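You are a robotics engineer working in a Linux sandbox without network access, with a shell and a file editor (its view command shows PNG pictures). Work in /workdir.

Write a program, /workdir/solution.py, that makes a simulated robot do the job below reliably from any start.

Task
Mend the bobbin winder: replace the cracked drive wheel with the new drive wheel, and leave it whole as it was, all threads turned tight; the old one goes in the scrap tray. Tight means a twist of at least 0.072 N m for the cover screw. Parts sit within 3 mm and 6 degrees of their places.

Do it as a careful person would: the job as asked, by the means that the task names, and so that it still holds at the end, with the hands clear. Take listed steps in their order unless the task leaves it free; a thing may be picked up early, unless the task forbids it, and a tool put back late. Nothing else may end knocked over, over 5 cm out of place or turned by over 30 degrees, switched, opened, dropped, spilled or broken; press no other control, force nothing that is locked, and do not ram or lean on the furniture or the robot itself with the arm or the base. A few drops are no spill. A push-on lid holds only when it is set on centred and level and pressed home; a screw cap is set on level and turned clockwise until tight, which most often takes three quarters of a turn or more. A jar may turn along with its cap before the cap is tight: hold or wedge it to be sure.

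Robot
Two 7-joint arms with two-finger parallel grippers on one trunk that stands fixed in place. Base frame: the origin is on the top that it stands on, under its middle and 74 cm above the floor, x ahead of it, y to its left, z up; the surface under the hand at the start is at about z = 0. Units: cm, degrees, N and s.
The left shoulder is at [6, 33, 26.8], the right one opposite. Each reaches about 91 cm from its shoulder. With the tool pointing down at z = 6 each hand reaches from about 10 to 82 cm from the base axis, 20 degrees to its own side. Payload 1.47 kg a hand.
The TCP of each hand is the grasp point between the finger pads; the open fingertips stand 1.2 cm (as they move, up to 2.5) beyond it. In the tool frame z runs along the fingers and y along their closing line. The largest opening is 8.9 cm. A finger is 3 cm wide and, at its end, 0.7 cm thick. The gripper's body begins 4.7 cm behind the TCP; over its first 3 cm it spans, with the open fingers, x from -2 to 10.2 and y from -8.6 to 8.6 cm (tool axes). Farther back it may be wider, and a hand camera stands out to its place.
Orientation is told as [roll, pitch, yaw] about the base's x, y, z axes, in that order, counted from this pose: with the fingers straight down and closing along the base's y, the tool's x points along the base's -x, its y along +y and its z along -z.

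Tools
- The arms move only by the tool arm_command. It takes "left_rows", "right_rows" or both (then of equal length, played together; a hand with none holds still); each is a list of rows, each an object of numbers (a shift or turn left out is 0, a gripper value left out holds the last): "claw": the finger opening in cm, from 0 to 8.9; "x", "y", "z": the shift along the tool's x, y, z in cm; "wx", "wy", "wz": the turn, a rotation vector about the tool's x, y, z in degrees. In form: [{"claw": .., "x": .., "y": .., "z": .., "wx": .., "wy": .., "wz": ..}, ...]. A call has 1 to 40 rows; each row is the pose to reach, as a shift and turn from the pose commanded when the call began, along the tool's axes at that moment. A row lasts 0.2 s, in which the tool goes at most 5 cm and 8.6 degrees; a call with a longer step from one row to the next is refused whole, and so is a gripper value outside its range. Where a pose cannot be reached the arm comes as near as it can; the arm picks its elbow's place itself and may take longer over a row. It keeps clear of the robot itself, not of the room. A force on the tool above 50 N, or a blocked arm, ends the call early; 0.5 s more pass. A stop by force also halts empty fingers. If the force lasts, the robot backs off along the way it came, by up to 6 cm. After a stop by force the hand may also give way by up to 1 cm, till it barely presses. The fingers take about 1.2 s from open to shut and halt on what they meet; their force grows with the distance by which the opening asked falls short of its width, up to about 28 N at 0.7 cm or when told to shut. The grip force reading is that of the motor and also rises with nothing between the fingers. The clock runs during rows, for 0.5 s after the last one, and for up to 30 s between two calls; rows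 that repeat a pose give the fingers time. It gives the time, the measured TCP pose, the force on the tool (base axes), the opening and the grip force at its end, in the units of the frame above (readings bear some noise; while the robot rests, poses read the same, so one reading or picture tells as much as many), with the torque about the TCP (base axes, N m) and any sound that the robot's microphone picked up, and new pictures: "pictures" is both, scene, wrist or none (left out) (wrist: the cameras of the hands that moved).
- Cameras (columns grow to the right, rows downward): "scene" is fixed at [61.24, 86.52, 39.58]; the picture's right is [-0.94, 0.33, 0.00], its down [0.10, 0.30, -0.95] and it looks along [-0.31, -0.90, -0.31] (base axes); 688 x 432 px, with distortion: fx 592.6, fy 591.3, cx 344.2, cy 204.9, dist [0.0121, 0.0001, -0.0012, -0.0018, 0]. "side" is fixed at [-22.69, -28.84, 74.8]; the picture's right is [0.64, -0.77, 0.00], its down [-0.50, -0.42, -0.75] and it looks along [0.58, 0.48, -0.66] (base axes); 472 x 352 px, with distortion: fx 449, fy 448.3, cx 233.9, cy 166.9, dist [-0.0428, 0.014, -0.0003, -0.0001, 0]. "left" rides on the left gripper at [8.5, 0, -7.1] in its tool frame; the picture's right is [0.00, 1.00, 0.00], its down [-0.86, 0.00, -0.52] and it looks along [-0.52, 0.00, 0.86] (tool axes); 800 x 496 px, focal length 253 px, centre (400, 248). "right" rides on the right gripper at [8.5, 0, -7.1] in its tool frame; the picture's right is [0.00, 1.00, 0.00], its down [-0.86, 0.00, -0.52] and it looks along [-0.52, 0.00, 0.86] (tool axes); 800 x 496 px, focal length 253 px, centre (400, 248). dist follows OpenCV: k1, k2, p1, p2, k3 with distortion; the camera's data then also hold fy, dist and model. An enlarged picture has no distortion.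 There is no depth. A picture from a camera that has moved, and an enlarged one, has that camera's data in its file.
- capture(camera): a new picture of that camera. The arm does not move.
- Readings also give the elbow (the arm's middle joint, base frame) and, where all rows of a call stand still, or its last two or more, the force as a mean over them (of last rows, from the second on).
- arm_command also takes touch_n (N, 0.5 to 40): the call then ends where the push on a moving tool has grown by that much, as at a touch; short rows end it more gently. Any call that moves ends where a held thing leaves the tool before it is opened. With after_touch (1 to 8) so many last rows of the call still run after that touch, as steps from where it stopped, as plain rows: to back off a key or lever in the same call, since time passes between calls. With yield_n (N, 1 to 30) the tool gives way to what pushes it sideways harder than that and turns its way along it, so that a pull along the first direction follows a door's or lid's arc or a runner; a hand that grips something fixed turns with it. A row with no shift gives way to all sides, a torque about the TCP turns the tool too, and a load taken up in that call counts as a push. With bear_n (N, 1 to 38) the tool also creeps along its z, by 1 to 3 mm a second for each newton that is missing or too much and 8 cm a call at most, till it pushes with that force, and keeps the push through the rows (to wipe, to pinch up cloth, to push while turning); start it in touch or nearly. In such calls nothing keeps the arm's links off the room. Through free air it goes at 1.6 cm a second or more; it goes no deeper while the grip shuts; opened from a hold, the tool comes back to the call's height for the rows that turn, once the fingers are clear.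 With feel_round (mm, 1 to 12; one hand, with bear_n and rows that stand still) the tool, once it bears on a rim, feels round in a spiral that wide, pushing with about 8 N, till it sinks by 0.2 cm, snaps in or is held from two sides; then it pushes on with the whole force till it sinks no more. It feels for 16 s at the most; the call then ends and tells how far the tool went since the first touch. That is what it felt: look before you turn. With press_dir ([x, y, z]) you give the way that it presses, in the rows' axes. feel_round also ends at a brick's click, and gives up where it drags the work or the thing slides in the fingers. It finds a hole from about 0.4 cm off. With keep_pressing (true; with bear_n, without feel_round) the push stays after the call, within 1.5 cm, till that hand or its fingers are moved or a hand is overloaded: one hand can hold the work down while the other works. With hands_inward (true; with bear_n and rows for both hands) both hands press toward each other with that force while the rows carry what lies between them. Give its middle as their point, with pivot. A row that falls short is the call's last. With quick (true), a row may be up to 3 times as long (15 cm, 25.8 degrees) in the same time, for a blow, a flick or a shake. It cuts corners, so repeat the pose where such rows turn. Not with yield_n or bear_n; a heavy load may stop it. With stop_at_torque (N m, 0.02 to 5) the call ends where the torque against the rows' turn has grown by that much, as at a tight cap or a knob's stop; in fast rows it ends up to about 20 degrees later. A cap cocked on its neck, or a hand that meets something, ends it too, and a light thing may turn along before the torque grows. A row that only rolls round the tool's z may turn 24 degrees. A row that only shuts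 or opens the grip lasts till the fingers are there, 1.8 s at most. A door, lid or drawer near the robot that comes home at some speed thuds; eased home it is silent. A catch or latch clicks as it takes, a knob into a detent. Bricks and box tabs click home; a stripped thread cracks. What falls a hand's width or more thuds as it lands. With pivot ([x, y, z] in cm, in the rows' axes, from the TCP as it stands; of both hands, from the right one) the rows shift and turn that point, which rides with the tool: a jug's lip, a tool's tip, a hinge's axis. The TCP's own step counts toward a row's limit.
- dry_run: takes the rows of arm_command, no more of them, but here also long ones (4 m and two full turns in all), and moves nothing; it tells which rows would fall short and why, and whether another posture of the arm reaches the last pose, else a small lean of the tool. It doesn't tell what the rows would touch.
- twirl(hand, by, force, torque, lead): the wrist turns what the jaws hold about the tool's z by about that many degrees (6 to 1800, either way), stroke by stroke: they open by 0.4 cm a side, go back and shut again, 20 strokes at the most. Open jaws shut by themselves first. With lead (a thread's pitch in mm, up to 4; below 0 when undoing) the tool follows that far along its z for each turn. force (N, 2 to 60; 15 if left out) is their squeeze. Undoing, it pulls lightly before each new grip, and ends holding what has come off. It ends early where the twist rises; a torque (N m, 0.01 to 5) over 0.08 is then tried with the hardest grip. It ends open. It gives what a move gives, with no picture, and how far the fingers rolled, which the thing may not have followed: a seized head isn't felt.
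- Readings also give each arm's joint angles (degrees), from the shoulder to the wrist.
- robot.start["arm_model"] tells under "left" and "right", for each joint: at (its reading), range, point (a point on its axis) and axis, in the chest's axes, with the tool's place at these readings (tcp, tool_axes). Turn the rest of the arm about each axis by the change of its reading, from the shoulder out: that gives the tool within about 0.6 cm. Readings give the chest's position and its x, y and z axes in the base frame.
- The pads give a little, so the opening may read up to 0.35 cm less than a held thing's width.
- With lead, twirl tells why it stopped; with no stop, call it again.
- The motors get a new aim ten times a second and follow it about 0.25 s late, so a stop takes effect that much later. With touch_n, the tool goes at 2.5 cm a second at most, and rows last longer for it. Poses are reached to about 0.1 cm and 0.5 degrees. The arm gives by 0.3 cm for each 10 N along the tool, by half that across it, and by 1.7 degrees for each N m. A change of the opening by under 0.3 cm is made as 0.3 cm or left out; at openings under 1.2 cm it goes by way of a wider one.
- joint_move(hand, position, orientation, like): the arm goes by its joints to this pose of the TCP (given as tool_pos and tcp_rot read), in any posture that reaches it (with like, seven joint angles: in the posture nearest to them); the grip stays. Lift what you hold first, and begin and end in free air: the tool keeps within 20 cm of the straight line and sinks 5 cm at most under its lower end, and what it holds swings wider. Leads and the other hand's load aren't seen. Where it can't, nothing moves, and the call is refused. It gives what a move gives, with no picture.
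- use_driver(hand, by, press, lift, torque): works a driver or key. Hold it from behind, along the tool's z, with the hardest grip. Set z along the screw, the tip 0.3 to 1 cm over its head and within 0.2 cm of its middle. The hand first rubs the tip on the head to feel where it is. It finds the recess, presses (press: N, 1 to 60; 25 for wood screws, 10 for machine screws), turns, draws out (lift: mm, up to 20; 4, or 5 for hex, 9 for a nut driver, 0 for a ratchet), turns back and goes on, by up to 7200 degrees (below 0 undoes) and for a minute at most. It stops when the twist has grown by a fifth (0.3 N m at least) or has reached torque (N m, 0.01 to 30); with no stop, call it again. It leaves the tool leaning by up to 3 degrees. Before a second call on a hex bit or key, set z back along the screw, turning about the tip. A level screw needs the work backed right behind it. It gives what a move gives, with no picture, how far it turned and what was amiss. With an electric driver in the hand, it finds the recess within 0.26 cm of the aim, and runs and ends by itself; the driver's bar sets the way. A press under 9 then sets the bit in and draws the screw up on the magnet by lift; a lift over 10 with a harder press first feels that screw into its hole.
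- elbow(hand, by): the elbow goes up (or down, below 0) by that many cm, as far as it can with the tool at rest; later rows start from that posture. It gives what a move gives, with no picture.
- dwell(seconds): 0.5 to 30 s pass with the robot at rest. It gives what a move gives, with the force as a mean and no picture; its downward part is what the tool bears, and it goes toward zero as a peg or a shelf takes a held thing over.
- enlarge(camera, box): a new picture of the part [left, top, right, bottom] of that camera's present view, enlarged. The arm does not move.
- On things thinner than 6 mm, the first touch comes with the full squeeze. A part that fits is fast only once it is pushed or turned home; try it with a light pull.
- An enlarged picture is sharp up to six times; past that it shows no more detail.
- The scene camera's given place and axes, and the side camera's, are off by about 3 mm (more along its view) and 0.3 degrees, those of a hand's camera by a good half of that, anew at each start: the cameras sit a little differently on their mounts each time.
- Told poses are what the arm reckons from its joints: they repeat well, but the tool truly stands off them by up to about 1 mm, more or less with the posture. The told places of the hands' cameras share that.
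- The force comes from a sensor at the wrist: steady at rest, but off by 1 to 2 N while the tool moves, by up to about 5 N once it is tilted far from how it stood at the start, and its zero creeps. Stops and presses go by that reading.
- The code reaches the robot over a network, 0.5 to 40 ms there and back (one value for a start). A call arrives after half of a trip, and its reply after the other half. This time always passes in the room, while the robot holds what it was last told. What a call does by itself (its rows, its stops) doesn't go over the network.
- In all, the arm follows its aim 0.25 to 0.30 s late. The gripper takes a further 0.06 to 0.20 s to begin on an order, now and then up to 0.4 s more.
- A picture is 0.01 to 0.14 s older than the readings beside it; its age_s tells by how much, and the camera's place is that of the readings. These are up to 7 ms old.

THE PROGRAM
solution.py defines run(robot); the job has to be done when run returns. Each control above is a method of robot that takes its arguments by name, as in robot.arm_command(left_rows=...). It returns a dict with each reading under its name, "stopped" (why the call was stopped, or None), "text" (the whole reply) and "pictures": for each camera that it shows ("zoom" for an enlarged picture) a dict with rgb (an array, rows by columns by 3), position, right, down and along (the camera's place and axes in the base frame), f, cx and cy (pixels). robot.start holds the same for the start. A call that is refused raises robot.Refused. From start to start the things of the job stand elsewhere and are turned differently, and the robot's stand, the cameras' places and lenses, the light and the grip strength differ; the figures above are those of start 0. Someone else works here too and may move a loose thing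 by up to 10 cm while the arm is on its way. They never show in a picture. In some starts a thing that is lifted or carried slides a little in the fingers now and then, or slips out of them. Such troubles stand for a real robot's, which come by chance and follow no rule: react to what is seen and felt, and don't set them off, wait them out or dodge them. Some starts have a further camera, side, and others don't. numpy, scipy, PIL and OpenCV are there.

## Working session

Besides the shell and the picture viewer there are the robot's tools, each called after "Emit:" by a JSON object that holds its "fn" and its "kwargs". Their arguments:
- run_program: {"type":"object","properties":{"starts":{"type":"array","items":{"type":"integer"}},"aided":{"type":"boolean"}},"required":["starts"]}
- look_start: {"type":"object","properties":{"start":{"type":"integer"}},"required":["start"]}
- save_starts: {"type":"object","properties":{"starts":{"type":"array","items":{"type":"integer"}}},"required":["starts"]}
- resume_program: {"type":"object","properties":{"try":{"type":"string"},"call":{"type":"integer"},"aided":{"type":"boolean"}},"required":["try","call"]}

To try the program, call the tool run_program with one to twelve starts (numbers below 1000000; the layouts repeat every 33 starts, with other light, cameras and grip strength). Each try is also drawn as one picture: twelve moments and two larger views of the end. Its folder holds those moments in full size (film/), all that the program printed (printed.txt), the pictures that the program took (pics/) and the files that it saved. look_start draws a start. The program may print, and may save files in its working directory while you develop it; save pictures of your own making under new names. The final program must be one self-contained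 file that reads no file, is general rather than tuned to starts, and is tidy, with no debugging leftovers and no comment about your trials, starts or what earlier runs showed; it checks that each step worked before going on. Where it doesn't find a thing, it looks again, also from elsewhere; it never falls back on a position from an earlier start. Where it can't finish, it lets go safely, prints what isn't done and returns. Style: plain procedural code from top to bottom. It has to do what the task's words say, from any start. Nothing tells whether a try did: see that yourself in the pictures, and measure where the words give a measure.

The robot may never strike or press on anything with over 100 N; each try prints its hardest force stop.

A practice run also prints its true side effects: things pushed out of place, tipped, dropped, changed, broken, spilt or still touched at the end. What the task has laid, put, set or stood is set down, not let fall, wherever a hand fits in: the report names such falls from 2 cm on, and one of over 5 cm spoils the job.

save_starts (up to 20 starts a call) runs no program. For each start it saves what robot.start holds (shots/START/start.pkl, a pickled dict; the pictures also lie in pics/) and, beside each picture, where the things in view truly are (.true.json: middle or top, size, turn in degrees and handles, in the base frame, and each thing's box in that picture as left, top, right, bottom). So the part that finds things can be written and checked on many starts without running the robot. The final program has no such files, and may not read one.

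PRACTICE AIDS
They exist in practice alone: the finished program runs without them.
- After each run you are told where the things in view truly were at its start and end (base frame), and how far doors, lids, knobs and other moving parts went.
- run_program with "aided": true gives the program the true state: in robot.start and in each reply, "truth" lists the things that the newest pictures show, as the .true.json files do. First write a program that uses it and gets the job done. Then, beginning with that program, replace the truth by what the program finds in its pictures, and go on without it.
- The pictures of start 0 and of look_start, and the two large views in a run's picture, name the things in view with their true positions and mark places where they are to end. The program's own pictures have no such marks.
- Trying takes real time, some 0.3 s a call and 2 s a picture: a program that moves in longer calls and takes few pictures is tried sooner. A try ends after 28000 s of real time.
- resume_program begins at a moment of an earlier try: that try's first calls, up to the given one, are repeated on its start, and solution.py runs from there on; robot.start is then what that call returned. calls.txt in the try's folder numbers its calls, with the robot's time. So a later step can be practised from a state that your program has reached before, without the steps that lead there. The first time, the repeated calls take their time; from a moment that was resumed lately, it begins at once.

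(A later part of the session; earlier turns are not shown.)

```bash
cd /workdir && sed -n 1,520p src/p4.py
```

```text
# ---------------------------------------------------------------- looking

def wide_view(hand='right'):
    call('capture', camera=hand)
    return dict(now['pictures'][hand], hand=hand, fingers=fingers(*tool_pose()))


def zoom(points, margin):
    """An enlarged picture of these points and what is round them, from the right hand's camera."""
    eye, axes = compose(tool_pose(), (LENS_PLACE, LENS_AXES))
    points = np.vstack([points + margin * side * axis for axis in axes.T[:2] for side in (-1, 1)])
    size = np.array([800, 496])
    pixels = np.clip(project(dict(eye=eye, axes=axes, f=253.0, middle=size / 2), points), 0, size)
    low, high = pixels.min(0), pixels.max(0)
    half = size / 2 * max(1 / 5, *(high - low) / size)
    middle = np.clip((low + high) / 2, half, size - half)
    call('enlarge', camera='right', box=np.round(np.r_[middle - half, middle + half]).astype(int).tolist())
    return dict(now['pictures']['zoom'], hand='right', fingers=fingers(*tool_pose()))


def close_up(names, margin=0.8):
    return zoom(outlines([name for name in names if name != 'body'], tool_pose()[0])[0], margin)


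def slacks_of(name):
    """How far a thing, and each part on it, may be off the pose that is noted for it."""
    level = (0.4, 0.4, 0.02, 0, 0, 3 * (name in ('winder', 'stand', 'cover')))
    slacks = {name: level if tilt_of(pose_of(name)[1]) < 2 else (0.4, 0.4, 0.04, 2, 2, 5)}
    lean = 0 if name == 'winder' else 6
    for part in family(name)[1:]:
        if part != 'driver':
            slacks[part] = FIXED if part == 'body' else (0.04, 0.04, 0.02, lean, lean, 0.7 * (part == 'cover'))
    return slacks


def best_fit(picture, slacks, starts, enough=SURE_MATCH):
    """Fit from one first change after another, until the edges match well. Returns the share and the changes."""
    best = -1.0, None
    for start in starts:
        changes, shares = fit([picture], slacks, np.array(start, float))
        if shares['all'] > best[0]:
            best = shares['all'], changes
        if best[0] > enough:
            break
    return best


def measure(name, **looser):
    """Measure a thing and the parts on it, if it is about where it is thought to be."""
    picture, slacks = close_up(family(name)), dict(slacks_of(name), **looser)
    share, changes = best_fit(picture, slacks, NUDGES)
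    if share <= FAIR_MATCH:
        return False
    adopt(changes)
    if name == where['driver'][0]:      # the screwdriver may lean any way in its hole
        where['driver'] = name, SEAT['driver'] * UP, LEVEL
        leans = [(0, 0, 0, x, y) for x in (0, 2, -2) for y in (0, 2, -2)]
        share, changes = best_fit(picture, {'driver': (0.04, 0.04, 0.02, 3, 3, 0)}, leans)
        adopt(changes if share > GOOD_MATCH else {})
    return True


def spot(name, picture, middle, reach, least=FAINT_SIGN):
    """Find a thing near the middle, if its colours score more than the least. Returns the higher of the two."""
    score, pose = search([picture], name, middle, reach)
    if score > least:
        attach(name, 'table', pose)
    return max(score, least)


def recognise_screw(name, at):
    """Look closely whether a screw lies about this place, or stands there on its head."""
    def guess(axes):
        top, _ = resting(name, at, axes)
        shift, score = best_silhouette(picture, (top, axes), grid(ROUND, 1.0, 0.06).reshape(-1, 3))
        return score - 0.04 * (axes is DOWN), top + shift, axes

    def refined(score, top, axes):
        attach(name, 'table', (top, axes))
        changes, shares = fit([picture], {name: (0.15, 0.15, 0.02, 0, 0, 6)}, ZERO, (0.12, 0.08, 0.05, 0.04))
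        adopt(changes)
        line = top - np.outer(np.linspace(0.1, 1.5, 5), axes[:, 2])
        in_view = visible(others, line, camera(picture)).mean() > 0.5
        has_floor = at[2] < 0.2 or room(at_height(line[2], at[2] - 0.2), [name]) < 0
        return in_view * has_floor * (score + shares['all']) / 2, where[name]
    picture, before, others = zoom(at + 0.6 * UP, 2.0), where[name], solids_of(set(where) - {name})
    guesses = sorted((guess(spin(yaw) @ turn(RESTS[name][0])) for yaw in range(0, 360, 8)), key=lambda hit: -hit[0])
    hits = [refined(*hit) for hit in guesses[:8] + [guess(DOWN)] if hit[0] > FAIR_MATCH]
    _, where[name] = max(hits + [(0.66 if name in lost else 0.6, before)], key=lambda hit: hit[0])
    return where[name] is not before


def settle_face(name, picture):
    """Settle which face of the bobbin or the collar is seen: the top, but for a collar with a bevel round its bore."""
    (at, axes), cam, thickness = pose_of(name), camera(picture), bounds(name, LEVEL)[1][2]
    shows_top = (cam['eye'] - at) @ axes[:, 2] > 0
    rings = np.multiply.outer((0.365, 0.43, 0.495), [axes @ spin(angle)[:, 0] for angle in range(0, 360, 3)])
    blue = np.log(sample(tone(picture), project(cam, at + shows_top * thickness * axes[:, 2] + rings))[..., 2])
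    inner, outer = np.median(np.abs(np.diff(blue, axis=0).reshape(2, 12, -1).mean(2)), axis=1)
    if shows_top == (name == 'collar' and inner > outer + 0.02):
        attach(name, 'table', (at + thickness * axes[:, 2], axes @ DOWN))


def peaks(hits):
    """Sort a ring of scored guesses: first those that beat both their neighbours, each lot from its best."""
    ranks = [(hit[0] < max(hits[k - 1][0], hits[(k + 1) % len(hits)][0]), -hit[0], k) for k, hit in enumerate(hits)]
    return [hits[k] for _, _, k in sorted(ranks)]


def recognise(name, at):
    """Look closely whether a thing lies about this place, in any of the ways that it can."""
    def guess(axes):
        attach(name, 'table', resting(name, at, axes))
        shift, score = best_shift(picture, name, grid(ROUND, width / 2, width / 20).reshape(-1, 3), blur=length / 32)
        return score, pose_of(name)[0] + shift, axes
    if name in SCREWS:
        return recognise_screw(name, at)
    (_, width, length), before, noted = np.sort(size_of(name)), where[name], pose_of(name)[1]
    picture = zoom(at + 0.6 * UP, 0.9 * length)
    guesses, found = [guess(noted)], []
    for rest in RESTS[name]:
        yaws = range(0, 180, 8) if name == 'cover' else range(0, 360, 8) if rest[1] % 180 else [0]
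        if name == 'driver':
            yaws = heading(search([picture], name, at, 2)[1][1][:, 0]) + np.array([0, 180])
        guesses += peaks([guess(spin(yaw) @ turn(rest)) for yaw in yaws])[:4]
    for _, *pose in guesses:
        for slack, doubt in (((0.02, 0, 0), 0.0), ((0.3, 6, 6), 0.1)):      # lying flat, or propped on something
            attach(name, 'table', pose)
            changes, shares = fit([picture], {name: (0.5, 0.5, *slack, 6)}, ZERO, np.geomspace(width / 8, 0.04, 6))
            adopt(changes)
            points = outlines([name], tool_pose()[0])[0]
            if (shares['all'] - doubt > GOOD_MATCH and np.linalg.norm(changes[name][:3]) < length / 4
                    and visible([], points, camera(picture)).mean() > 0.8 and points[:, 2].min() > at[2] - 0.25):
                found.append((shares['all'] - doubt + shares['count'] / 600, where[name]))
    _, (support, at, axes) = max(found + [(0, before)], key=lambda hit: hit[0])
    is_reversed = name == 'cover' and axes[:, 0] @ before[2][:, 0] < 0      # its two ends look alike
    where[name] = support, at, axes @ spin(180 * is_reversed)
    if found and name in ('bobbin', 'collar'):
        settle_face(name, picture)
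    return bool(found)


def own_holes(name):
    """The screw's hole in the cover, if that is on the winder."""
    support, _, axes = where['cover']
    return [('cover', (SCREWS[name] * np.sign(axes[0, 0]), 0, HEAD_FREE - SEAT['cover']))] * (support == 'winder')


def free_holders():
    taken = [where[name] for name in SCREWS]
    return [(support, place) for support, place in HOLDERS
            if not any(other == support and span(at, place) < 1 for other, at, _ in taken)]


def is_seated(name):
    """Look whether a lost thing has dropped into a hole, or onto the spindle, that it was over."""
    before, home = where[name], 'stand' if name == 'driver' else 'winder'
    for support, place in own_holes(name) + free_holders() if name in SCREWS else [(home, SEAT[name] * UP)]:
        where[name] = support, np.array(place, float), LEVEL
        if span(pose_of(name)[0], before[1]) < max(3, *size_of(name)):
            share, _ = best_fit(close_up([name]), {name: (0.1, 0.1, 0.3, 6, 6, 0)}, np.outer((0, 0.4, 0.8), UP))
            if share > GOOD_MATCH:
                twisted.pop(name, None)
                return True
    where[name] = before
    return False


def find(name, reach):
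    """Look for a thing from where the hand is."""
    if name not in RESTS:
        return spot(name, wide_view(), pose_of(name)[0], reach) > FAINT_SIGN
    most = 6 + 3 * now['mishaps']
    if not (name in lost and is_seated(name) or any(recognise(name, at) for at in strays(wide_view(), name)[:most])):
        return False
    lost.discard(name)
    if where[name][0] == 'cover' or span(pose_of(name)[0], pose_of('winder')[0]) < 0.4:
        attach(name, 'winder')
    return True


def locate(name):
    """Measure a thing from where the hand is, or else look around for it."""
    at, axes = pose_of(name)
    if is_lying(name):
        return recognise(name, at - resting(name, ZERO, axes)[0]) or find(name, 16)
    if name in SHAPE and measure(name):
        return True
    return find(name, 16) and (name not in SHAPE or measure(name))


def lookout(azimuth, out, roll=0.0, height=40.0, hand='right'):
    return BASE[hand] + spin(azimuth)[:, 0] * out + height * UP, attitude(azimuth + 180 + roll, 12)


def hunt(name):
    """Look for a thing from high up: first around its last place, then all over the table."""
    at = pose_of(name)[0]
    azimuth, out = heading(at - BASE['right']), np.clip(span(at, BASE['right']), 26, 60)
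    nearby = [(azimuth, out, roll, 28) for roll in (0, -80, 80)]
    for view in nearby + LOOKOUTS:
        if route('right', lookout(*view)):
            travel([lookout(*view)], claw=None if in_hand() else 8.8)
            if find(name, 25 if view in nearby else 60):
                return True
    return False


def approach(target, goal, options, opening, rise, back=0.0):
    """Choose how to get at the target, go over it and measure it. Returns the chosen option."""
    if any(is_level(goal(*option)) for option in options()[:1]):    # a level hand cannot see what is under it
        look_at(target, 21)
        option = choose(options(), goal, opening, target, rise)
        travel([drawn_back(goal(*option), rise)])
        return option
    for count in range(5):
        passed_over = max(0, 2 * count - 2) * (target in SCREWS)    # a lying screw looks different from each side
        option = choose(options()[passed_over:], goal, opening, target, rise)
        (before, lie), (at, axes) = pose_of(target), drawn_back(goal(*option), rise)
        arm = at + back * spin(yaw_of(axes))[:, 0] - before
        spots = [(before + spin(angle) @ arm, spin(angle) @ axes) for angle in (0, 45, -45, 90, -90, 135, -135)]
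        travel(sorted(spots, key=lambda pose: back > 5 and span(pose[0], BASE['right']) < 18),
               claw=None if in_hand() else opening)
        if not locate(target):
            if not hunt(target):
                raise Mishap(f'the {target} is nowhere to be seen')
        elif (span(before, pose_of(target)[0]) < 1.2 and tilt_of(lie.T @ pose_of(target)[1]) < 45
              and has_room(goal(*option), opening, target)):
            return option
    raise Mishap(f'cannot get a good look at the {target}')


def look_at(target, height):
    """Measure a thing from straight above. Returns the hand's yaw."""
    def goal(yaw, lean):
        return at_height(pose_of(target)[0], height), attitude(yaw, lean)
    return approach(target, goal, lambda: stances(pose_of(target)[0]), 8.8, 0)[0]


def check_screw(name):
    """Measure how the held screw sits in the fingers, where it may have slid or swung. Returns the picture."""
    def guess(angle, aside=0, deeper=0):
        tilted = turn([0, angle, 0]) @ turn([aside, 0, 0]) @ DOWN
        where[name] = 'hand', at + 0.25 * (tilted - axes)[:, 2] - deeper * UP, tilted
        shift, score = best_shift(picture, name, slides @ tool_pose()[1].T)
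        return score, ('hand', where[name][1] + shift @ tool_pose()[1], tilted)

    def refined(hold):
        where[name] = hold
        for slack in ((0.1, 0.1, 0.04, 4, 2, 0), (0.5, 0.1, 0.5, 4, 6, 0)):
            changes, shares = fit([picture], {name: slack}, ZERO, (0.09, 0.06, 0.04, 0.03))
            adopt(changes)
        return shares['all'], shares['count'], where[name]
    picture, (_, at, axes) = close_up([name], 1.0), where[name]
    noted = np.degrees(np.arctan2(-axes[0, 2], -axes[2, 2]))
    slides = np.array([(x, y, 0) for x in np.arange(-1, 1.01, 0.02) for y in np.arange(-0.1, 0.11, 0.02)])
    hits = [refined(guess(noted, 0, deeper)[1]) for deeper in (0, 0.4)]
    if hits[0][0] < SURE_MATCH:
        guesses = [guess(noted + swing, aside) for swing in range(-96, 97, 4) for aside in (0, -5, 5)]
        hits += [refined(hold) for _, hold in sorted(guesses, key=lambda hit: -hit[0])[:12]]
    share, _, hold = max(hits, key=lambda hit: hit[0] + hit[1] / 400)
    if share < (GOOD_MATCH + FAIR_MATCH) / 2:
        where[name] = 'hand', at, axes
        raise Mishap(f'cannot see how the {name} sits in the fingers')
    where[name] = hold
    if tilt_of(axes.T @ hold[2]) > 15:
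        raise Mishap(f'the {name} has swung in the fingers')
    return picture


def check_hold():
    """Measure how the held thing sits in the fingers."""
    name = in_hand()
    picture, yaw = close_up([name], 2.0 if name == 'driver' else 1.0), 1.5 * (name == 'cover' or slant() < -45)
    depth = BULK[name][0][2] - GRIP[name][1]
    shifts = [(x, 0, z) for x in (0, 0.4, -0.4) for z in (0, -0.3, 0.3, -0.6, 0.6, 1.0, 1.4, 1.9, 2.5) if z < depth]
    share, changes = best_fit(picture, {name: (0.6, 0.15, 1.5, 0.7, 6, yaw)}, shifts, 0.88)
    if name != 'driver':
        firm = best_fit(picture, {name: (0.2, 0.15, 0.03, 0.7, 1.5, yaw)}, [ZERO])
        share, changes = firm if firm[0] > share - 0.06 else (share, changes)
    if share < (GOOD_MATCH if name == 'driver' else FAIR_MATCH):
        raise Mishap(f'cannot see how the {name} sits in the fingers')
    adopt(changes)


def survey():
    """Find everything on the table, and move the left hand out of the way."""
    for hand in BASE:
        aim[hand] = tool_pose(hand)
        move(raised(aim[hand], max(0, 34 - aim[hand][0][2])), hand)
    azimuth = max(-42, heading(aim['left'][0] - BASE['left']))
    travel((lookout(azimuth, out, hand='left') for out in (32, 36, 28)), 'left')
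    views[:] = [wide_view('left')]
    scores = {name: spot(name, views[0], *WORKPLACE) for name in ('winder', 'tray', 'stand', 'new wheel')}
    for pose in (lookout(*view) for view in LOOKOUTS if view[1] < 40):     # close in, as the wall is not known yet
        if route('right', pose):
            travel([pose])
            views.append(wide_view())
            scores = {name: spot(name, views[-1], *WORKPLACE, score) for name, score in scores.items()}
            if min(scores.values()) > CLEAR_SIGN:
                break
    unseen = [name for name in scores if scores[name] <= FAINT_SIGN]
    if unseen:
        raise Mishap('cannot see the ' + ' or the '.join(unseen))
    find_leaflet()
    where['driver'] = 'stand', SEAT['driver'] * UP, LEVEL
    where['body'] = 'winder', ZERO, LEVEL
    for name in ('old wheel', 'cover', 'collar', 'bobbin'):
        where[name] = 'winder', SEAT[name] * UP, LEVEL
    for name, x in SCREWS.items():
        where[name] = 'winder', np.array([x, 0, HEAD_TIGHT]), LEVEL
    rest_left()


def find_leaflet():
    """Find the leaflet; the wall runs close behind it, along the table like the screwdriver's stand."""
    first = [dict(now['robot'].start['pictures'][hand], hand=hand) for hand in BASE]
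    score, (at, axes) = search(views + first, 'leaflet', *WORKPLACE)
    if score < 0.15:
        raise Mishap('cannot see where the leaflet stands')
    attach('leaflet', 'table', (at, axes))
    along = spin(square_to('stand', heading(axes[:, 0])))
    corners = [at + axes @ [x, 19.3, 0] for x in (-21, 21)]
    attach('wall', 'table', (max(corners, key=lambda corner: corner @ along[:, 1]), along))


def rest_left():
    """Take the left hand to where it is least in the way, and turn its shoulder's bulge away from the winder."""
    def crowding(pose):
        return sum(max(0, 33 - span(pose[0], pose_of(name)[0])) for name in ('winder', 'tray', 'new wheel'))
    rests = [lookout(azimuth, out, 0, 42, 'left') for out in (44, 37, 30) for azimuth in range(-50, 61, 10)]
    at, _ = travel(sorted((pose for pose in rests if has_room(pose, 12, 'winder')), key=crowding), 'left', 0)
    if span(pose_of('winder')[0], BASE['left']) < 31:
        posture = [25, -16, -25 - heading(at - BASE['left']), 105, 0, 78, 0]
        call('joint_move', hand='left', position=now['left_tool_pos'], orientation=now['left_tcp_rot'], like=posture)


def calibrate():
    """Learn how the right camera sits on its mount, by looking at the winder from three sides."""
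    middle = look_at('winder', 18)
    pictures = [close_up(family('winder'))]
    for side in (1, -1):
        travel((at_height(pose_of('winder')[0], 18), attitude(middle + side * angle)) for angle in (115, 90, 60, 30, 0))
        pictures.append(close_up(family('winder')))
    fit_mount(pictures)


def fit_mount(pictures):
    """Shift the camera so that these pictures agree on the winder's place, then refine by all their edges."""
    slacks, starts = slacks_of('winder'), sorted(grid(ROUND, 1.0, 0.5).reshape(-1, 3), key=np.linalg.norm)
    seen = np.array([best_fit(picture, slacks, starts)[1]['winder'][:3] for picture in pictures])
    axes = np.array([camera(picture)['axes'] for picture in pictures])
    shift = np.linalg.lstsq(np.vstack(axes - axes.mean(0)), np.hstack(seen.mean(0) - seen), rcond=0.2)[0]
    adopt({'mount': np.r_[shift, ZERO], 'winder': np.r_[(seen + axes @ shift).mean(0) * (1, 1, 0), ZERO]})
    changes, shares = fit(pictures, dict(slacks, mount=np.full(6, 0.2)))
    if shares['all'] < GOOD_MATCH:
        raise Mishap('the winder does not look the same from all sides')
    adopt(changes)


# ---------------------------------------------------------------- taking and putting

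def upright(axes):
    """The lean of these axes, without their yaw."""
    return axes @ spin(-heading(axes[:, 0]))


def yaws_on(name, *angles):
    """Yaws of the hand at these angles to a thing's length, either way round."""
    return [heading(pose_of(name)[1][:, 0]) + half + angle for half in (0, 180) for angle in angles]


def square_to(name, yaw):
    return min(yaws_on(name, 0), key=lambda other: abs(wrap(other - yaw)))


def opening_for(name):
    return GRIP[name][2] + is_lying(name) * (3 * ('wheel' in name) + 0.6 * (name in SCREWS))


def lying_options(name):
    """Pairs of yaw and shift across the fingers for a lying thing. It is best taken with the camera toward its top."""
    at, axes = pose_of(name)
    if tilt_of(axes) > 165:
        shifts = (-0.9, 1.2) if name in SCREWS else [0]
        return [(yaw, shift) for shift in shifts for yaw, _ in stances(at, (0,), yaws_on('winder', *range(0, 180, 15)))]
    ways, askew = [(0, 180), (0, 0)], (90, -90, 150, -150, 30, -30, 120, -120, 60, -60)
    if name in SCREWS:
        ways = [(-1.77, 180), (1.77, 0), *itertools.product((0, 1, -1, 1.35, -1.35), askew)]
    elif size_of(name).max() < 5:
        ways += [(0, angle) for angle in askew[:6]]
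    return [(heading(axes[:, 2]) + angle, shift) for shift, angle in ways]


def grasp_options(name):
    """The stances in which a thing can be gripped."""
    support, (at, axes) = where[name][0], pose_of(name)
    if name == 'cover' and abs(axes[2, 0]) < 0.7:
        return stances(at, (0,), yaws_on(name, 0), 180 if support == 'table' else 165)
    if is_lying(name):
        return lying_options(name)
    if name in SCREWS:
        return [stance for lean in SCREW_LEANS for stance in stances(at, [lean], yaws_on(support, *range(0, 180, 5)))]
    if support == 'stand':
        return stances(at, (0,), yaws_on(name, 0, 90))
    if support == 'winder':
        return stances(at, (0,), yaws_on(support, 0, -25, 25)) if 'wheel' in name else stances(at)
    return stances(at, (0, -12, 12)) + stances(at, (-22, 22, -27, -32, -40), range(0, 360, 8))


def lying_grasp(name, yaw, shift):
    """Where the tool has to be to grip a lying thing; a long one near its top, or else on the camera's side."""
    at, axes = pose_of(name)
    low, high = bounds(name, spin(-yaw) @ axes)
    length, width, _ = high - low
    shift += max(0, length / 2 - 2.6) * (1 if spin(yaw)[:, 0] @ axes[:, 2] > 0.5 else -1)
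    tips = at + spin(yaw) @ at_height((low + high) / 2 + (shift, 0, 0), max(low[2] + 0.1, high[2] - 3))
    if name == 'collar' and tilt_of(axes) > 165:    # leaning the other way, the hand can then stand it on its edge
        return tips + 0.4 * UP - attitude(yaw, -20) @ [0.35, 0, fingertip(width)], attitude(yaw, -20)
    return tips + fingertip(width) * UP, attitude(yaw)


def grasp_pose(name, yaw, lean):
    """Where the tool has to be to grip a thing."""
    if name == 'cover' or is_lying(name):
        yaw = min((option[0] for option in grasp_options(name)), key=lambda other: abs(wrap(other - yaw)))
    if is_lying(name):
        return lying_grasp(name, yaw, lean)
    (at, axes), (width, height, _) = pose_of(name), GRIP[name]
    tool = (LEVEL if name in SCREWS else upright(axes)) @ attitude(yaw, lean)
    aside = min(0.7, 0.4 * width)
    point = np.array([-aside * np.sign(lean), 0, fingertip(width)])
    return at + axes[:, 2] * (height + (1.5 - aside) * abs(np.sin(np.radians(lean)))) - tool @ point, tool


def carry_pose(at, yaw):
    """The tool's pose that brings the held thing upright to this place."""
    return compose((at, spin(yaw)), inverse(where[in_hand()][1:]))


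def put_pose(place, yaw, lean):
    """The tool's pose in which the held thing, or else a finger beside it, comes down on this place."""
    (_, offset, axes), tool = where[in_hand()], attitude(yaw, lean)
    at = resting(in_hand(), place, tool @ axes)[0] - tool @ offset
    return at_height(at, max(at[2], place[2] - min(hand_points(now['held width'])[0] @ tool[2]))), tool


def grip(name, pose):
    """Come down round a thing from above and take hold of it."""
    at, axes = pose_of(name)
    width = size_of(name, pose[1].T @ axes)[1] if is_lying(name) else GRIP[name][0]
    over = at[2] + bounds(name, axes)[1][2] + 0.6 + fingertip(width) - pose[0][2]
    travel([drawn_back(pose, over + 2.5)], claw=opening_for(name))
    make_reachable(pose)
    if not move(drawn_back(pose, over)):
        move(pose, shift=0.5, touch_n=5)
    if aim['right'][0][2] > pose[0][2] + 0.3:
        raise Mishap(f'the fingers do not get down round the {name}')
    set_claw(0)
    now['held width'] = now['right_width']
    if now['held width'] < 0.3:
        lose(name)
    is_askew = abs(axes[:, 2] @ pose[1][:, 1]) > 0.25
    if name in lost or abs(now['held width'] - width) > 0.25 + (0.7 if is_askew else 0.08) * width:
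        raise Mishap(f'the fingers did not close on the {name}')
    twist = yaw_of(axes.T @ tool_pose()[1])
    twisted[name] = twisted.get(name, 0) + twist
    attach(name, 'hand', (at, axes if name == 'cover' and is_lying(name) else axes @ spin(twist)))


def let_go(name, support, pose):
    """Open the fingers, draw them off, and look whether the thing has stayed where it was put."""
    attach(name, support, pose)
    set_claw(max(GRIP[name][2], now['held width'] + 1.1))
    move(drawn_back(aim['right'], BULK[name][0][2] - GRIP[name][1] + 4.5))
    if tilt_of(pose[1]) > 0.1 and support == 'table':
        lose(name)
    elif best_fit(close_up([name]), {name: (0.4, 0.4, 0.2, 2, 2, 3 * (name == 'cover'))}, NUDGES)[0] < FAIR_MATCH:
        raise Mishap(f'the {name} has not stayed where it was put')
    straighten()


def drag(name):
    """Draw a thing that cannot be gripped into the open, with the shut fingers pressed on its top."""
    def top():
        at, axes = pose_of(name)
        return at + at_height(middle_of(name, axes), bounds(name, axes)[1][2])

    def goal(yaw, lean, sideways):
        tool = spin(yaw) @ turn([sideways, lean, 0]) @ DOWN
        return top() - tool @ [-np.clip(0.9 * lean, -1.3, 1.3), -0.5 * np.sign(sideways), fingertip(0)], tool

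    def options():
        return [(*stance, sideways) for sideways in (0, -15, 15, -28, 28)
                for stance in stances(top(), (0, -22) if sideways else (0, -1, 1, -22, 22), range(0, 360, 30))]

    def worth(way):
        points = outlines([name], tool_pose()[0])[0][::4]
        gaps = room(points + np.linspace(0.1, 1, 10)[:, None, None] * way, family(name)).min(1)
        return min(gaps[-1], span(top() + way, BASE['right']) - 18, 6) + 10 * min(*gaps, 0.3) - span(way, ZERO) / 10
    pose = goal(*approach(name, goal, options, 0, 6.0))
    travel([raised(pose, 1.2)])
    move(raised(pose, -0.6), shift=0.2, touch_n=4)
    ways = [length * spin(angle)[:, 0] for length in (5, 10, 15) for angle in range(0, 360, 10)]
    for way in sorted(ways, key=worth, reverse=True):
        line = steps(aim['right'], [(aim['right'][0] + way - 0.35 * UP, pose[1])], 2.5)
        if all(has_room(raised(pose, 0.4), 0, name) for pose in line) and reachable(('right', line)):
            move(raised(aim['right'], -0.15))
            move(line[-1], shift=0.4, touch_n=15)
            break
    move(raised(aim['right'], 6))
    move(raised(pose, 6))


def take(name):
    """Pick a thing up from wherever it is, or draw it to where it can be picked up."""
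    def goal(yaw, lean):
        return grasp_pose(name, yaw, lean)
    if name in lost and not (find(name, 16) or hunt(name)):
        raise Mishap(f'the {name} is nowhere to be seen')
```

```bash
cd /workdir && sed -n 520,1012p src/p4.py
```

```text
        raise Mishap(f'the {name} is nowhere to be seen')
    support = where[name][0]
    target = name if support in ('table', 'tray') else support
    try:
        option = approach(target, goal, lambda: grasp_options(name), opening_for(name),
                          8.0 if size_of(name).max() > 4 else 6.5)
    except Cramped:
        if target != name:
            raise
        try:
            return drag(name)
        finally:
            lose(name)
    pose, grasp = pose_of(name), goal(*option)
    foot = pose[0][2] + bounds(name, pose[1])[0][2]
    rise = {'winder': SPINDLE_TIP, 'stand': STAND_TOP}.get(support, foot + 1.0) + 1.2 - foot
    grip(name, grasp)
    if (name in SCREWS or not option[1]) and move(raised(aim['right'], rise), shift=0.4, touch_n=12):
        move(grasp)
        let_go(name, support, pose)
        if name in SCREWS:
            unwound[name] -= 360
        raise Mishap(f'the {name} does not come free')
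    if option[1]:
        move(drawn_back(aim['right'], 8.0), shift=1.5)


def set_down(name, pose, support, floor):
    travel([raised(pose, 2.2)])
    make_reachable(raised(pose, -0.3))
    move(raised(pose, -0.5), shift=0.25, touch_n=3)
    at, axes = pose_of(name)
    askew = tilt_of(axes) > 5 and support == 'table'
    let_go(name, support, (at, axes) if askew else (at_height(at, floor), spin(heading(axes[:, 0]))))


def park(name):
    """Set the held thing down on a free part of the table, as nearly upright as the hand can lean.

    One that cannot stand is laid down. One that lies the wrong way round in the fingers goes where
    the hand can take it again from any side.
    """
    def is_cramped(at):
        return not all(has_room((at_height(at, 2.6), attitude(yaw)), 4, name) for yaw in range(0, 360, 30))
    wanted = -slant() if slant() < 45 else 0
    if name in (*SCREWS, 'driver'):
        wanted = 0 if 45 < abs(slant()) < 135 else 90
    leans = sorted({min(wanted, most) for most in (90, 78, 70, 64, 56)}, reverse=True)
    spots = free_spots(max(2.2, 0.55 * size_of(name).max()), 24 if abs(slant()) > 30 else 8)
    if slant() > 45:
        spots.sort(key=is_cramped)
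    options = [(at, yaw, lean) for lean in leans for at in spots for yaw, _ in stances(at)[:10]]
    option = choose(options, put_pose, GRIP[name][2], name, 5.0)
    set_down(name, put_pose(*option), 'table', 0.0)


def scrap(name):
    """Lay the held thing in the middle of the scrap tray."""
    def goal(yaw, lean):
        return put_pose(at_height(pose_of('tray')[0], TRAY_FLOOR), yaw, lean)
    option = approach('tray', goal, lambda: stances(pose_of('tray')[0], (0, -12, 12, -22, 22)), GRIP[name][2], 14.0)
    set_down(name, goal(*option), 'tray', TRAY_FLOOR)


def feel_in(goal, slack):
    """Lower the held thing to within the slack of its goal; where it catches, feel round for the way on."""
    for _ in range(3):
        move((at_height(aim['right'][0], goal[0][2] - 0.3), goal[1]), shift=0.2, touch_n=4)
        if tool_pose()[0][2] > goal[0][2] + slack:
            play('right', [aim['right']] * 4, bear_n=9, feel_round=3, press_dir=(-goal[1][2]).tolist())
        if tool_pose()[0][2] < goal[0][2] + slack:
            return


def insert(name, support, place):
    """Stand the held screw in a hole, so that its top comes to this place on the support."""
    def top():
        return compose(pose_of(support), (np.array(place), LEVEL))

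    def goal(yaw, _):
        most = 8 if slant() > -30 else 60 + 2.3 * top()[0][2]   # more lean would dip a finger's corner, or the wrist
        axes = spin(yaw) @ turn([0, slant() - np.clip(slant(), -most, 20), 0])
        return compose((top()[0] + 1.3 * (axes[:, 2] - UP), axes), inverse(where[name][1:]))

    def options():
        return stances(top()[0], (0,), yaws_on(support, *range(0, 180, 10)))
    target = 'winder' if support == 'cover' else support
    option = approach(target, goal, options, GRIP[name][2], 7.0)
    travel([drawn_back(raised(goal(*option), 1.2), 2.0)])
    share, changes = best_fit(check_screw(name), slacks_of(target), NUDGES, GOOD_MATCH)
    adopt(changes if share > FAIR_MATCH else {})
    at, axes = goal(*option)
    slack = np.clip(0.2 - room(carried(hand_points(now['held width'])[0], [(at, axes)])).min(), 0.25, 0.4)
    for nudge in 0.2 * NUDGES:      # a tip that lands on the rim is lifted, and set down a little aside
        move((at + nudge + 1.3 * UP, axes))
        move((at + nudge, axes), shift=0.12, touch_n=3)
        if tool_pose()[0][2] < at[2] + 0.55:
            feel_in((at, axes), slack)
            break
    check_screw(name)
    if pose_of(name)[0][2] > top()[0][2] + slack + 0.12:
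        raise Mishap(f'the {name} does not go into its hole')
    let_go(name, target, top())
    if support == 'cover':
        unwound[name] = THREAD


def stow(name):
    """Stand the held screw in a spare hole. One that lies in the fingers goes rather into its own, higher up."""
    for support, place in own_holes(name) * bool(slant() < -30) + free_holders():
        try:
            return insert(name, support, place)
        except Cramped:
            continue
    raise Mishap(f'the hand cannot get at a spare hole for the {name}')


def put_in(name):
    """Stand the held screw on its thread, through the cover."""
    insert(name, *own_holes(name)[0])


def line_up_cover():
    """Turn the held cover on its seat until its holes are over the posts."""
    slacks = {'winder': (0.2, 0.2, 0.1, 0.5, 0.5, 1), 'body': FIXED, 'cover': (0.1, 0.05, 0.03, 0.3, 0.7, 0.5)}
    for count in range(8):
        share, changes = best_fit(close_up(['cover']), slacks, 0.4 * NUDGES, 0.9)
        winder_yaw, cover_yaw = (heading(pose_of(name, changes)[1][:, 0]) for name in ('winder', 'cover'))
        swing = wrap(2 * (winder_yaw - cover_yaw)) / 2
        if share > FAIR_MATCH and abs(swing) < 0.4 + 0.1 * count:
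            return
        move((aim['right'][0], spin(np.clip(swing, -2, 2)) @ aim['right'][1]))
    raise Mishap('the cover does not line up with the posts')


def seat(name):
    """Put the held part onto the spindle, or the screwdriver into its stand."""
    support, top = ('stand', STAND_TOP) if name == 'driver' else ('winder', SPINDLE_TIP)

    def options():
        yaws = yaws_on(support, *((0, -25, 25) if name == 'new wheel' else range(0, 180, 20)))
        if name in ('cover', 'driver') and slant() > -45:     # the same way round as before, if that can be done
            yaws = yaws_on(support, twisted[name])[:1 if now['mishaps'] < 3 else 2]
        return stances(pose_of(support)[0], (0,), yaws)

    def goal(yaw, _):
        at = at_height(pose_of(support)[0], SEAT[name])
        return carry_pose(at, square_to(support, yaw) if name == 'cover' else yaw)
    entry = top - SEAT[name]
    back = {'cover': 9, 'new wheel': 2.5}.get(name, 0)
    option = approach(support, goal, options, GRIP[name][2], entry + 4, back)
    travel([raised(goal(*option), entry + 2.5)])
    check_hold()
    move(raised(goal(*option), entry + 1))
    slack = {'collar': 1.0, 'driver': 1.0, 'cover': 0.25}.get(name, 0.35)
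    make_reachable(raised(goal(*option), -0.5))
    feel_in(goal(*option), slack)
    at = pose_of(name)[0]
    if at[2] - SEAT[name] > slack:
        raise Mishap(f'the {name} does not go down to its seat')
    if name == 'cover':
        line_up_cover()
    let_go(name, support, (at_height(pose_of(support)[0], at[2] if name == 'collar' else SEAT[name]),
                           pose_of(support)[1]))
    del twisted[name]


# ---------------------------------------------------------------- the collar

def way_to_hold(angle, yaw):
    """Poses of the leaning left hand, from beside the winder till its shut fingers are on the cover."""
    at, axes = pose_of('winder')
    tool = attitude(yaw, -45)
    hold = at + axes @ spin(angle) @ [4.3, 0, 8.4] - tool @ [1.5, 0, fingertip(0)]
    return [(hold + spin(yaw) @ [-back, 0, up], tool) for back, up in ((8, 5), (4, 3.5), (0, 1.5), (0, 0))]


def pull_plans():
    """Ways for the left hand to hold the winder down that leave the right hand room to pull.

    Each is the left hand's way, the right hand's stance, and where the right hand waits meanwhile.
    """
    at, axes = pose_of('winder')
    holds = [(angle, veer, heading(axes[:, 0]) + angle + veer + 180)
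             for angle in (28, -28, 152, -152) for veer in (0, -20, 20, -40, 40, -55, 55)]

    def effort(hold):
        _, veer, yaw = hold
        return abs(abs(roll_at('left', at, yaw)) - 135) + 0.5 * abs(roll_at('right', at, yaw + 180)) + 1.2 * abs(veer)
    for angle, _, yaw in sorted(holds, key=effort):
        way = way_to_hold(angle, yaw)
        left = all(has_room(pose, 0, 'winder') for pose in way) and route('left', way[0], way[1:])
        for stance in stances(at, (0,), yaw + np.arange(140, 221, 10)) if left else ():
            pose = grasp_pose('collar', *stance)
            left_tips = (carried(hand_points(0)[0], way[3:]) - pose[0]) @ pose[1]
            right = (box_distance(left_tips, ROUND, (1.5, 3.3)).min() > 0.45 and has_room(pose, 4.8, 'winder')
                     and route('right', raised(pose, 10), [pose]))
            if right and reachable(('left', left + way[1:]), ('right', right + [pose])):
                yield way, stance, aim['right']
            elif right and reachable(('right', right), ('left', left + way[1:]), ('right', [pose])):
                yield way, stance, right[-1]


def pull_collar():
    """Pull the collar off the spindle while the left hand holds the winder down."""
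    def goal(yaw, lean):
        return grasp_pose('collar', yaw, lean)
    now['snapped'] = False
    if now['mishaps']:
        approach('winder', goal, lambda: grasp_options('collar'), GRIP['collar'][2], 8.0)
    azimuth = heading(pose_of('winder')[0] - BASE['right'])
    travel(lookout(azimuth - aside, 36, 0, 28) for aside in (60, 45, 30))
    way, stance, waiting = pick(pull_plans(), 'the left hand cannot get at the winder to hold it down')
    travel([waiting], claw=GRIP['collar'][2])
    travel(way[:1], 'left')
    try:
        if play('left', steps(aim['left'], way[1:3])):
            raise Mishap('the left hand was stopped on its way to the winder')
        if not press('left', 30) or np.linalg.norm(tool_pose('left')[0] - way[3][0]) > 0.8:
            raise Mishap('the left hand does not bear on the cover')
        grip('collar', goal(*approach('winder', goal, lambda: [stance], GRIP['collar'][2], 10.0)))
        move(raised(aim['right'], 3.8), shift=0.25)
        if pose_of('collar')[0][2] < SPINDLE_TIP:
            raise Mishap('the collar does not come off')
        move(raised(aim['right'], 6))
    finally:
        move(raised(tool_pose('left'), 2.0), 'left')
        play('left', steps(aim['left'], way[1::-1]))
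    travel([waiting])
    rest_left()


def press_collar():
    """Press the collar home with the fingertips. One that has not snapped is taken off, looked at and put on anew."""
    def goal(yaw, lean):
        return at_height(pose_of('winder')[0], pose_of('collar')[0][2] + 0.89 + fingertip(1.2)), attitude(yaw, lean)
    if now['mishaps'] % 2 and not now['snapped']:
        get('collar')
        park('collar')
        lose('collar')
    if where['collar'][0] != 'winder':
        get('collar')
        seat('collar')
    option = approach('winder', goal, lambda: stances(pose_of('winder')[0]), 1.3, 6.0)
    move(raised(goal(*option), 0.8))
    press('right', 39)
    move(raised(goal(*option), 6.0), claw=4.8)
    where['collar'] = 'winder', SEAT['collar'] * UP, LEVEL
    is_down = measure('winder', collar=(0.01, 0.01, 0.4, 0, 0, 0)) and where['collar'][1][2] < SEAT['collar'] + 0.15
    if not (is_down and now['snapped']):
        raise Mishap('the collar has not snapped home')


# ---------------------------------------------------------------- the screws

def turning(goal, first, last, rise=0.0):
    """Poses that turn the hand about a screw from one yaw to another, and rise by so much on the way."""
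    shares = np.linspace(0, 1, int(abs(last - first) / 23) + 2)[1:]
    return [raised(goal(first + share * (last - first), 0), share * rise) for share in shares]


def roll(poses, claw=None):
    """Set the fingers, if an opening is given, and then turn the hand through these poses."""
    stopped = play('right', [aim['right']] * (claw is not None) + steps(aim['right'], poses, 6, 25), claw, quick=True)
    if stopped and SLIPPED not in stopped:
        raise Mishap('the hand was stopped while it turned a screw')


def go_over(name, goal):
    """Bring the hand over a screw, with its wrist free to turn either way. Returns its yaw."""
    def options():
        at = pose_of(name)[0]
        return sorted(stances(at), key=lambda stance: abs(roll_at('right', at, stance[0])))
    yaw, _ = approach('winder', goal, options, GRIP[in_hand() or name][2], 3.5)
    call('elbow', hand='right', by=30)
    return yaw


def feel_head():
    """Touch the screw under the hand with shut fingers, and draw back. Returns the fingertips' height on it."""
    set_claw(0)
    move(raised(aim['right'], -1.7), shift=0.1, touch_n=3)
    height = tool_pose()[0][2] - fingertip(0)
    move(raised(aim['right'], 3.0))
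    return height


def spin_screw(name, target):
    """Turn a screw with the fingertips, stroke after stroke, until it is unwound by the target angle."""
    width, _, opening = GRIP[name]
    way, shift = 1 if target > 0 else -1, np.zeros(3)

    def goal(yaw, _):
        return at_height(pose_of(name)[0], COVER_TOP + fingertip(opening)) + shift, attitude(yaw)
    yaw = middle = go_over(name, goal)
    move(raised(goal(yaw, 0), 1.3))
    move(raised(goal(yaw, 0), -0.4), shift=0.15, touch_n=3)
    shift[2] = aim['right'][0][2] - 0.02 - goal(yaw, 0)[0][2]
    if abs(shift[2]) > 0.25:
        raise Mishap(f'the fingers do not get down round the {name}')
    first, last = (yaw + side * next((by for by in (120, 90, 60, 30)
                                      if reachable(('right', turning(goal, yaw, yaw + side * (by + 10))))), 0)
                   for side in (-way, way))
    for _ in range(40):
        end = yaw + way * np.clip(way * (target - unwound[name]), 0, way * (last - yaw))
        for poses, claw in (([], 0), (turning(goal, yaw, end, PITCH * (end - yaw) / 360), None)):
            roll(poses, claw)
            held = abs(now['right_width'] - width) < 0.2
            shift[:2] += held * (tool_pose()[0] - goal(yaw, 0)[0])[:2]
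        end = (yaw + end) / 2 + wrap(yaw_of(tool_pose()[1]) - (yaw + end) / 2)
        unwound[name] += (end - yaw) * (1 if held else 0.5)
        if way * (target - unwound[name]) < 20:
            break
        roll([raised(pose, 0.2) for pose in turning(goal, end, first)] + [goal(first, 0)], opening)
        yaw = first
    roll([raised(pose, 0.2) for pose in turning(goal, end, middle)] + [raised(goal(middle, 0), 1.5)], opening)
    top = COVER_TOP + feel_head() - goal(yaw, 0)[0][2] + fingertip(opening)
    is_up = top > (HEAD_TIGHT + HEAD_FREE) / 2
    where[name] = 'winder', np.array([SCREWS[name], 0, HEAD_FREE if is_up else HEAD_TIGHT]), LEVEL
    if top < HEAD_TIGHT - 0.25:
        lose(name)
        raise Mishap(f'the {name} is not in its hole')
    if is_up != (way > 0):
        unwound[name] = 0 if way > 0 else THREAD
        raise Mishap(f'the {name} does not turn with the fingers')


def drive(name, angle):
    """Turn a screw with the screwdriver by this angle at most, or in till it is tight. Returns the last twist."""
    def goal(yaw, _):
        return carry_pose(pose_of(name)[0], yaw)

    def twist():
        return now['right_wrist_torque'][2] - twist_at_rest

    def turn_by(by):
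        roll([raised(goal(heading(pose_of('driver')[1][:, 0]) + by, 0), -RECESS - PRESS)])
    yaw = go_over(name, goal)
    check_hold()
    over = travel(raised(goal(yaw - share * angle, 0), 1.2) for share in (0.25, 0.12, 0))
    twist_at_rest = now['right_wrist_torque'][2]
    move(raised(over, -1.2 - RECESS - PRESS), shift=0.2, touch_n=4)
    if pose_of('driver')[0][2] > pose_of(name)[0][2] + 0.25:
        raise Mishap(f'the screwdriver does not get down to the {name}')
    turned = 0
    while turned < abs(angle) and twist() < TIGHT:
        by = 4 if twist() > 0.06 else 10
        turn_by(by * np.sign(angle))
        turned += by
    reached = twist()
    for _ in range(10):
        if abs(twist()) > 0.035:    # a twisted tip sticks in the screw
            turn_by(3 * np.sign(twist()))
    if move(raised(aim['right'], 0.5), shift=0.15) or move(raised(aim['right'], 3.5), shift=0.3, touch_n=6):
        raise Mishap(f'the screwdriver sticks in the {name}')
    return reached


def undo(name):
    """Turn a screw out of its thread, and leave it standing in the cover. A stiff one needs the screwdriver first."""
    if now['mishaps'] and not unwound[name]:
        get('driver')
        drive(name, 160)
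        get(None)
    spin_screw(name, THREAD + 120)


def run_in(name):
    """Turn a screw in with the fingers. One that has left its hole is put back first."""
    if where[name][0] != 'winder':
        get(name)
        put_in(name)
    spin_screw(name, -60)


def tighten(name):
    if not any(drive(name, -160) >= TIGHT for _ in range(3)):
        raise Mishap(f'the {name} is not tight yet')


# ---------------------------------------------------------------- the job

def get(name):
    """Have this thing upright in the hand, or nothing."""
    for _ in range(12):
        if in_hand() and (in_hand() != name or not (-30 < slant() < 45 if name in SCREWS else abs(slant()) < 8)):
            put_away()
        if in_hand() == name:
            return
        if name in SCREWS and where[name][0] == 'winder' and unwound[name] <= THREAD:
            undo(name)
        elif name == 'collar' and where[name][0] == 'winder':
            pull_collar()
        else:
            take(name)
    raise Mishap(f'cannot get a good hold of the {name}')


def put_away():
    name = in_hand()
    if name not in (*SCREWS, 'driver') or not -110 < slant() < 45:
        park(name)
    elif name in SCREWS:
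        stow(name)
    else:
        seat(name)


def recover():
    """After a mishap: get the right hand clear, and take a fresh hold of what it has."""
    name = in_hand()
    if not name:
        set_claw(min(8.8, now['right_width'] + 3))
    move(raised(aim['right'], np.clip(25 - aim['right'][0][2], 0, 5)), touch_n=10)
    call('elbow', hand='right', by=30)
    straighten()
    if name not in (None, 'driver', *SCREWS) or (name in SCREWS and now['mishaps'] == 3):
        park(name)
    if 'body' in where and aim['left'][0][2] < 30:
        travel(lookout(azimuth, 36, 0, 28) for azimuth in (0, -20, 20, -40))
        rest_left()


def attempt(thing, action, part=None):
    """Take a thing and do something with it; after a mishap, try again."""
    for count in range(TRIES):
        now['mishaps'] = count
        try:
            get(thing)
            return action(*filter(None, [part or thing]))
        except Mishap as mishap:
            if count == TRIES - 1:
                raise
            print(f'Trying again: {mishap}.')
            try:
                recover()
            except Mishap as another:
                print(f'Also, {another}.')


def lower(name):
    """Let the held thing down onto whatever is under it."""
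    move(raised(aim['right'], -pose_of(name)[0][2]), shift=0.5, touch_n=4)
    attach(name, 'table')


def give_up():
    """Put down what the right hand holds, and take the hand clear."""
    for put in (seat if in_hand() == 'driver' else stow if in_hand() in SCREWS else park, park, lower):
        try:
            if in_hand():
                put(in_hand())
        except Mishap as mishap:
            print(f'Also, {mishap}.')
    set_claw(min(8.8, now['right_width'] + 2))
    move(raised(aim['right'], 8.0), touch_n=10)


STEPS = [
    ('find the things', None, survey),
    ('measure the winder', None, calibrate),
    ('take the bobbin off', 'bobbin', park),
    ('pull the collar off', 'collar', park),
    ('take the first screw out', 'first screw', stow),
    ('take the second screw out', 'second screw', stow),
    ('take the cover off', 'cover', park),
    ('lay the cracked wheel in the scrap tray', 'old wheel', scrap),
    ('fit the new wheel', 'new wheel', seat),
    ('put the cover on', 'cover', seat),
    ('put the second screw in', 'second screw', put_in),
    ('put the first screw in', 'first screw', put_in),
    ('run the first screw in', None, run_in, 'first screw'),
    ('run the second screw in', None, run_in, 'second screw'),
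    ('tighten the first screw', 'driver', tighten, 'first screw'),
    ('tighten the second screw', 'driver', tighten, 'second screw'),
    ('put the screwdriver back', 'driver', seat),
    ('put the collar on', 'collar', seat),
    ('press the collar home', None, press_collar),
    ('put the bobbin on', 'bobbin', seat),
]


def run(robot):
    now.update(robot.start, robot=robot)
    for k, (_, *step) in enumerate(STEPS):
        try:
            attempt(*step)
        except Mishap as mishap:
            give_up()
            print(f'Stopped: {mishap}. Not done:', '; '.join(later[0] for later in STEPS[k:]) + '.')
            return
    move(raised(aim['right'], 8.0))
    print('The bobbin winder is mended.')
```

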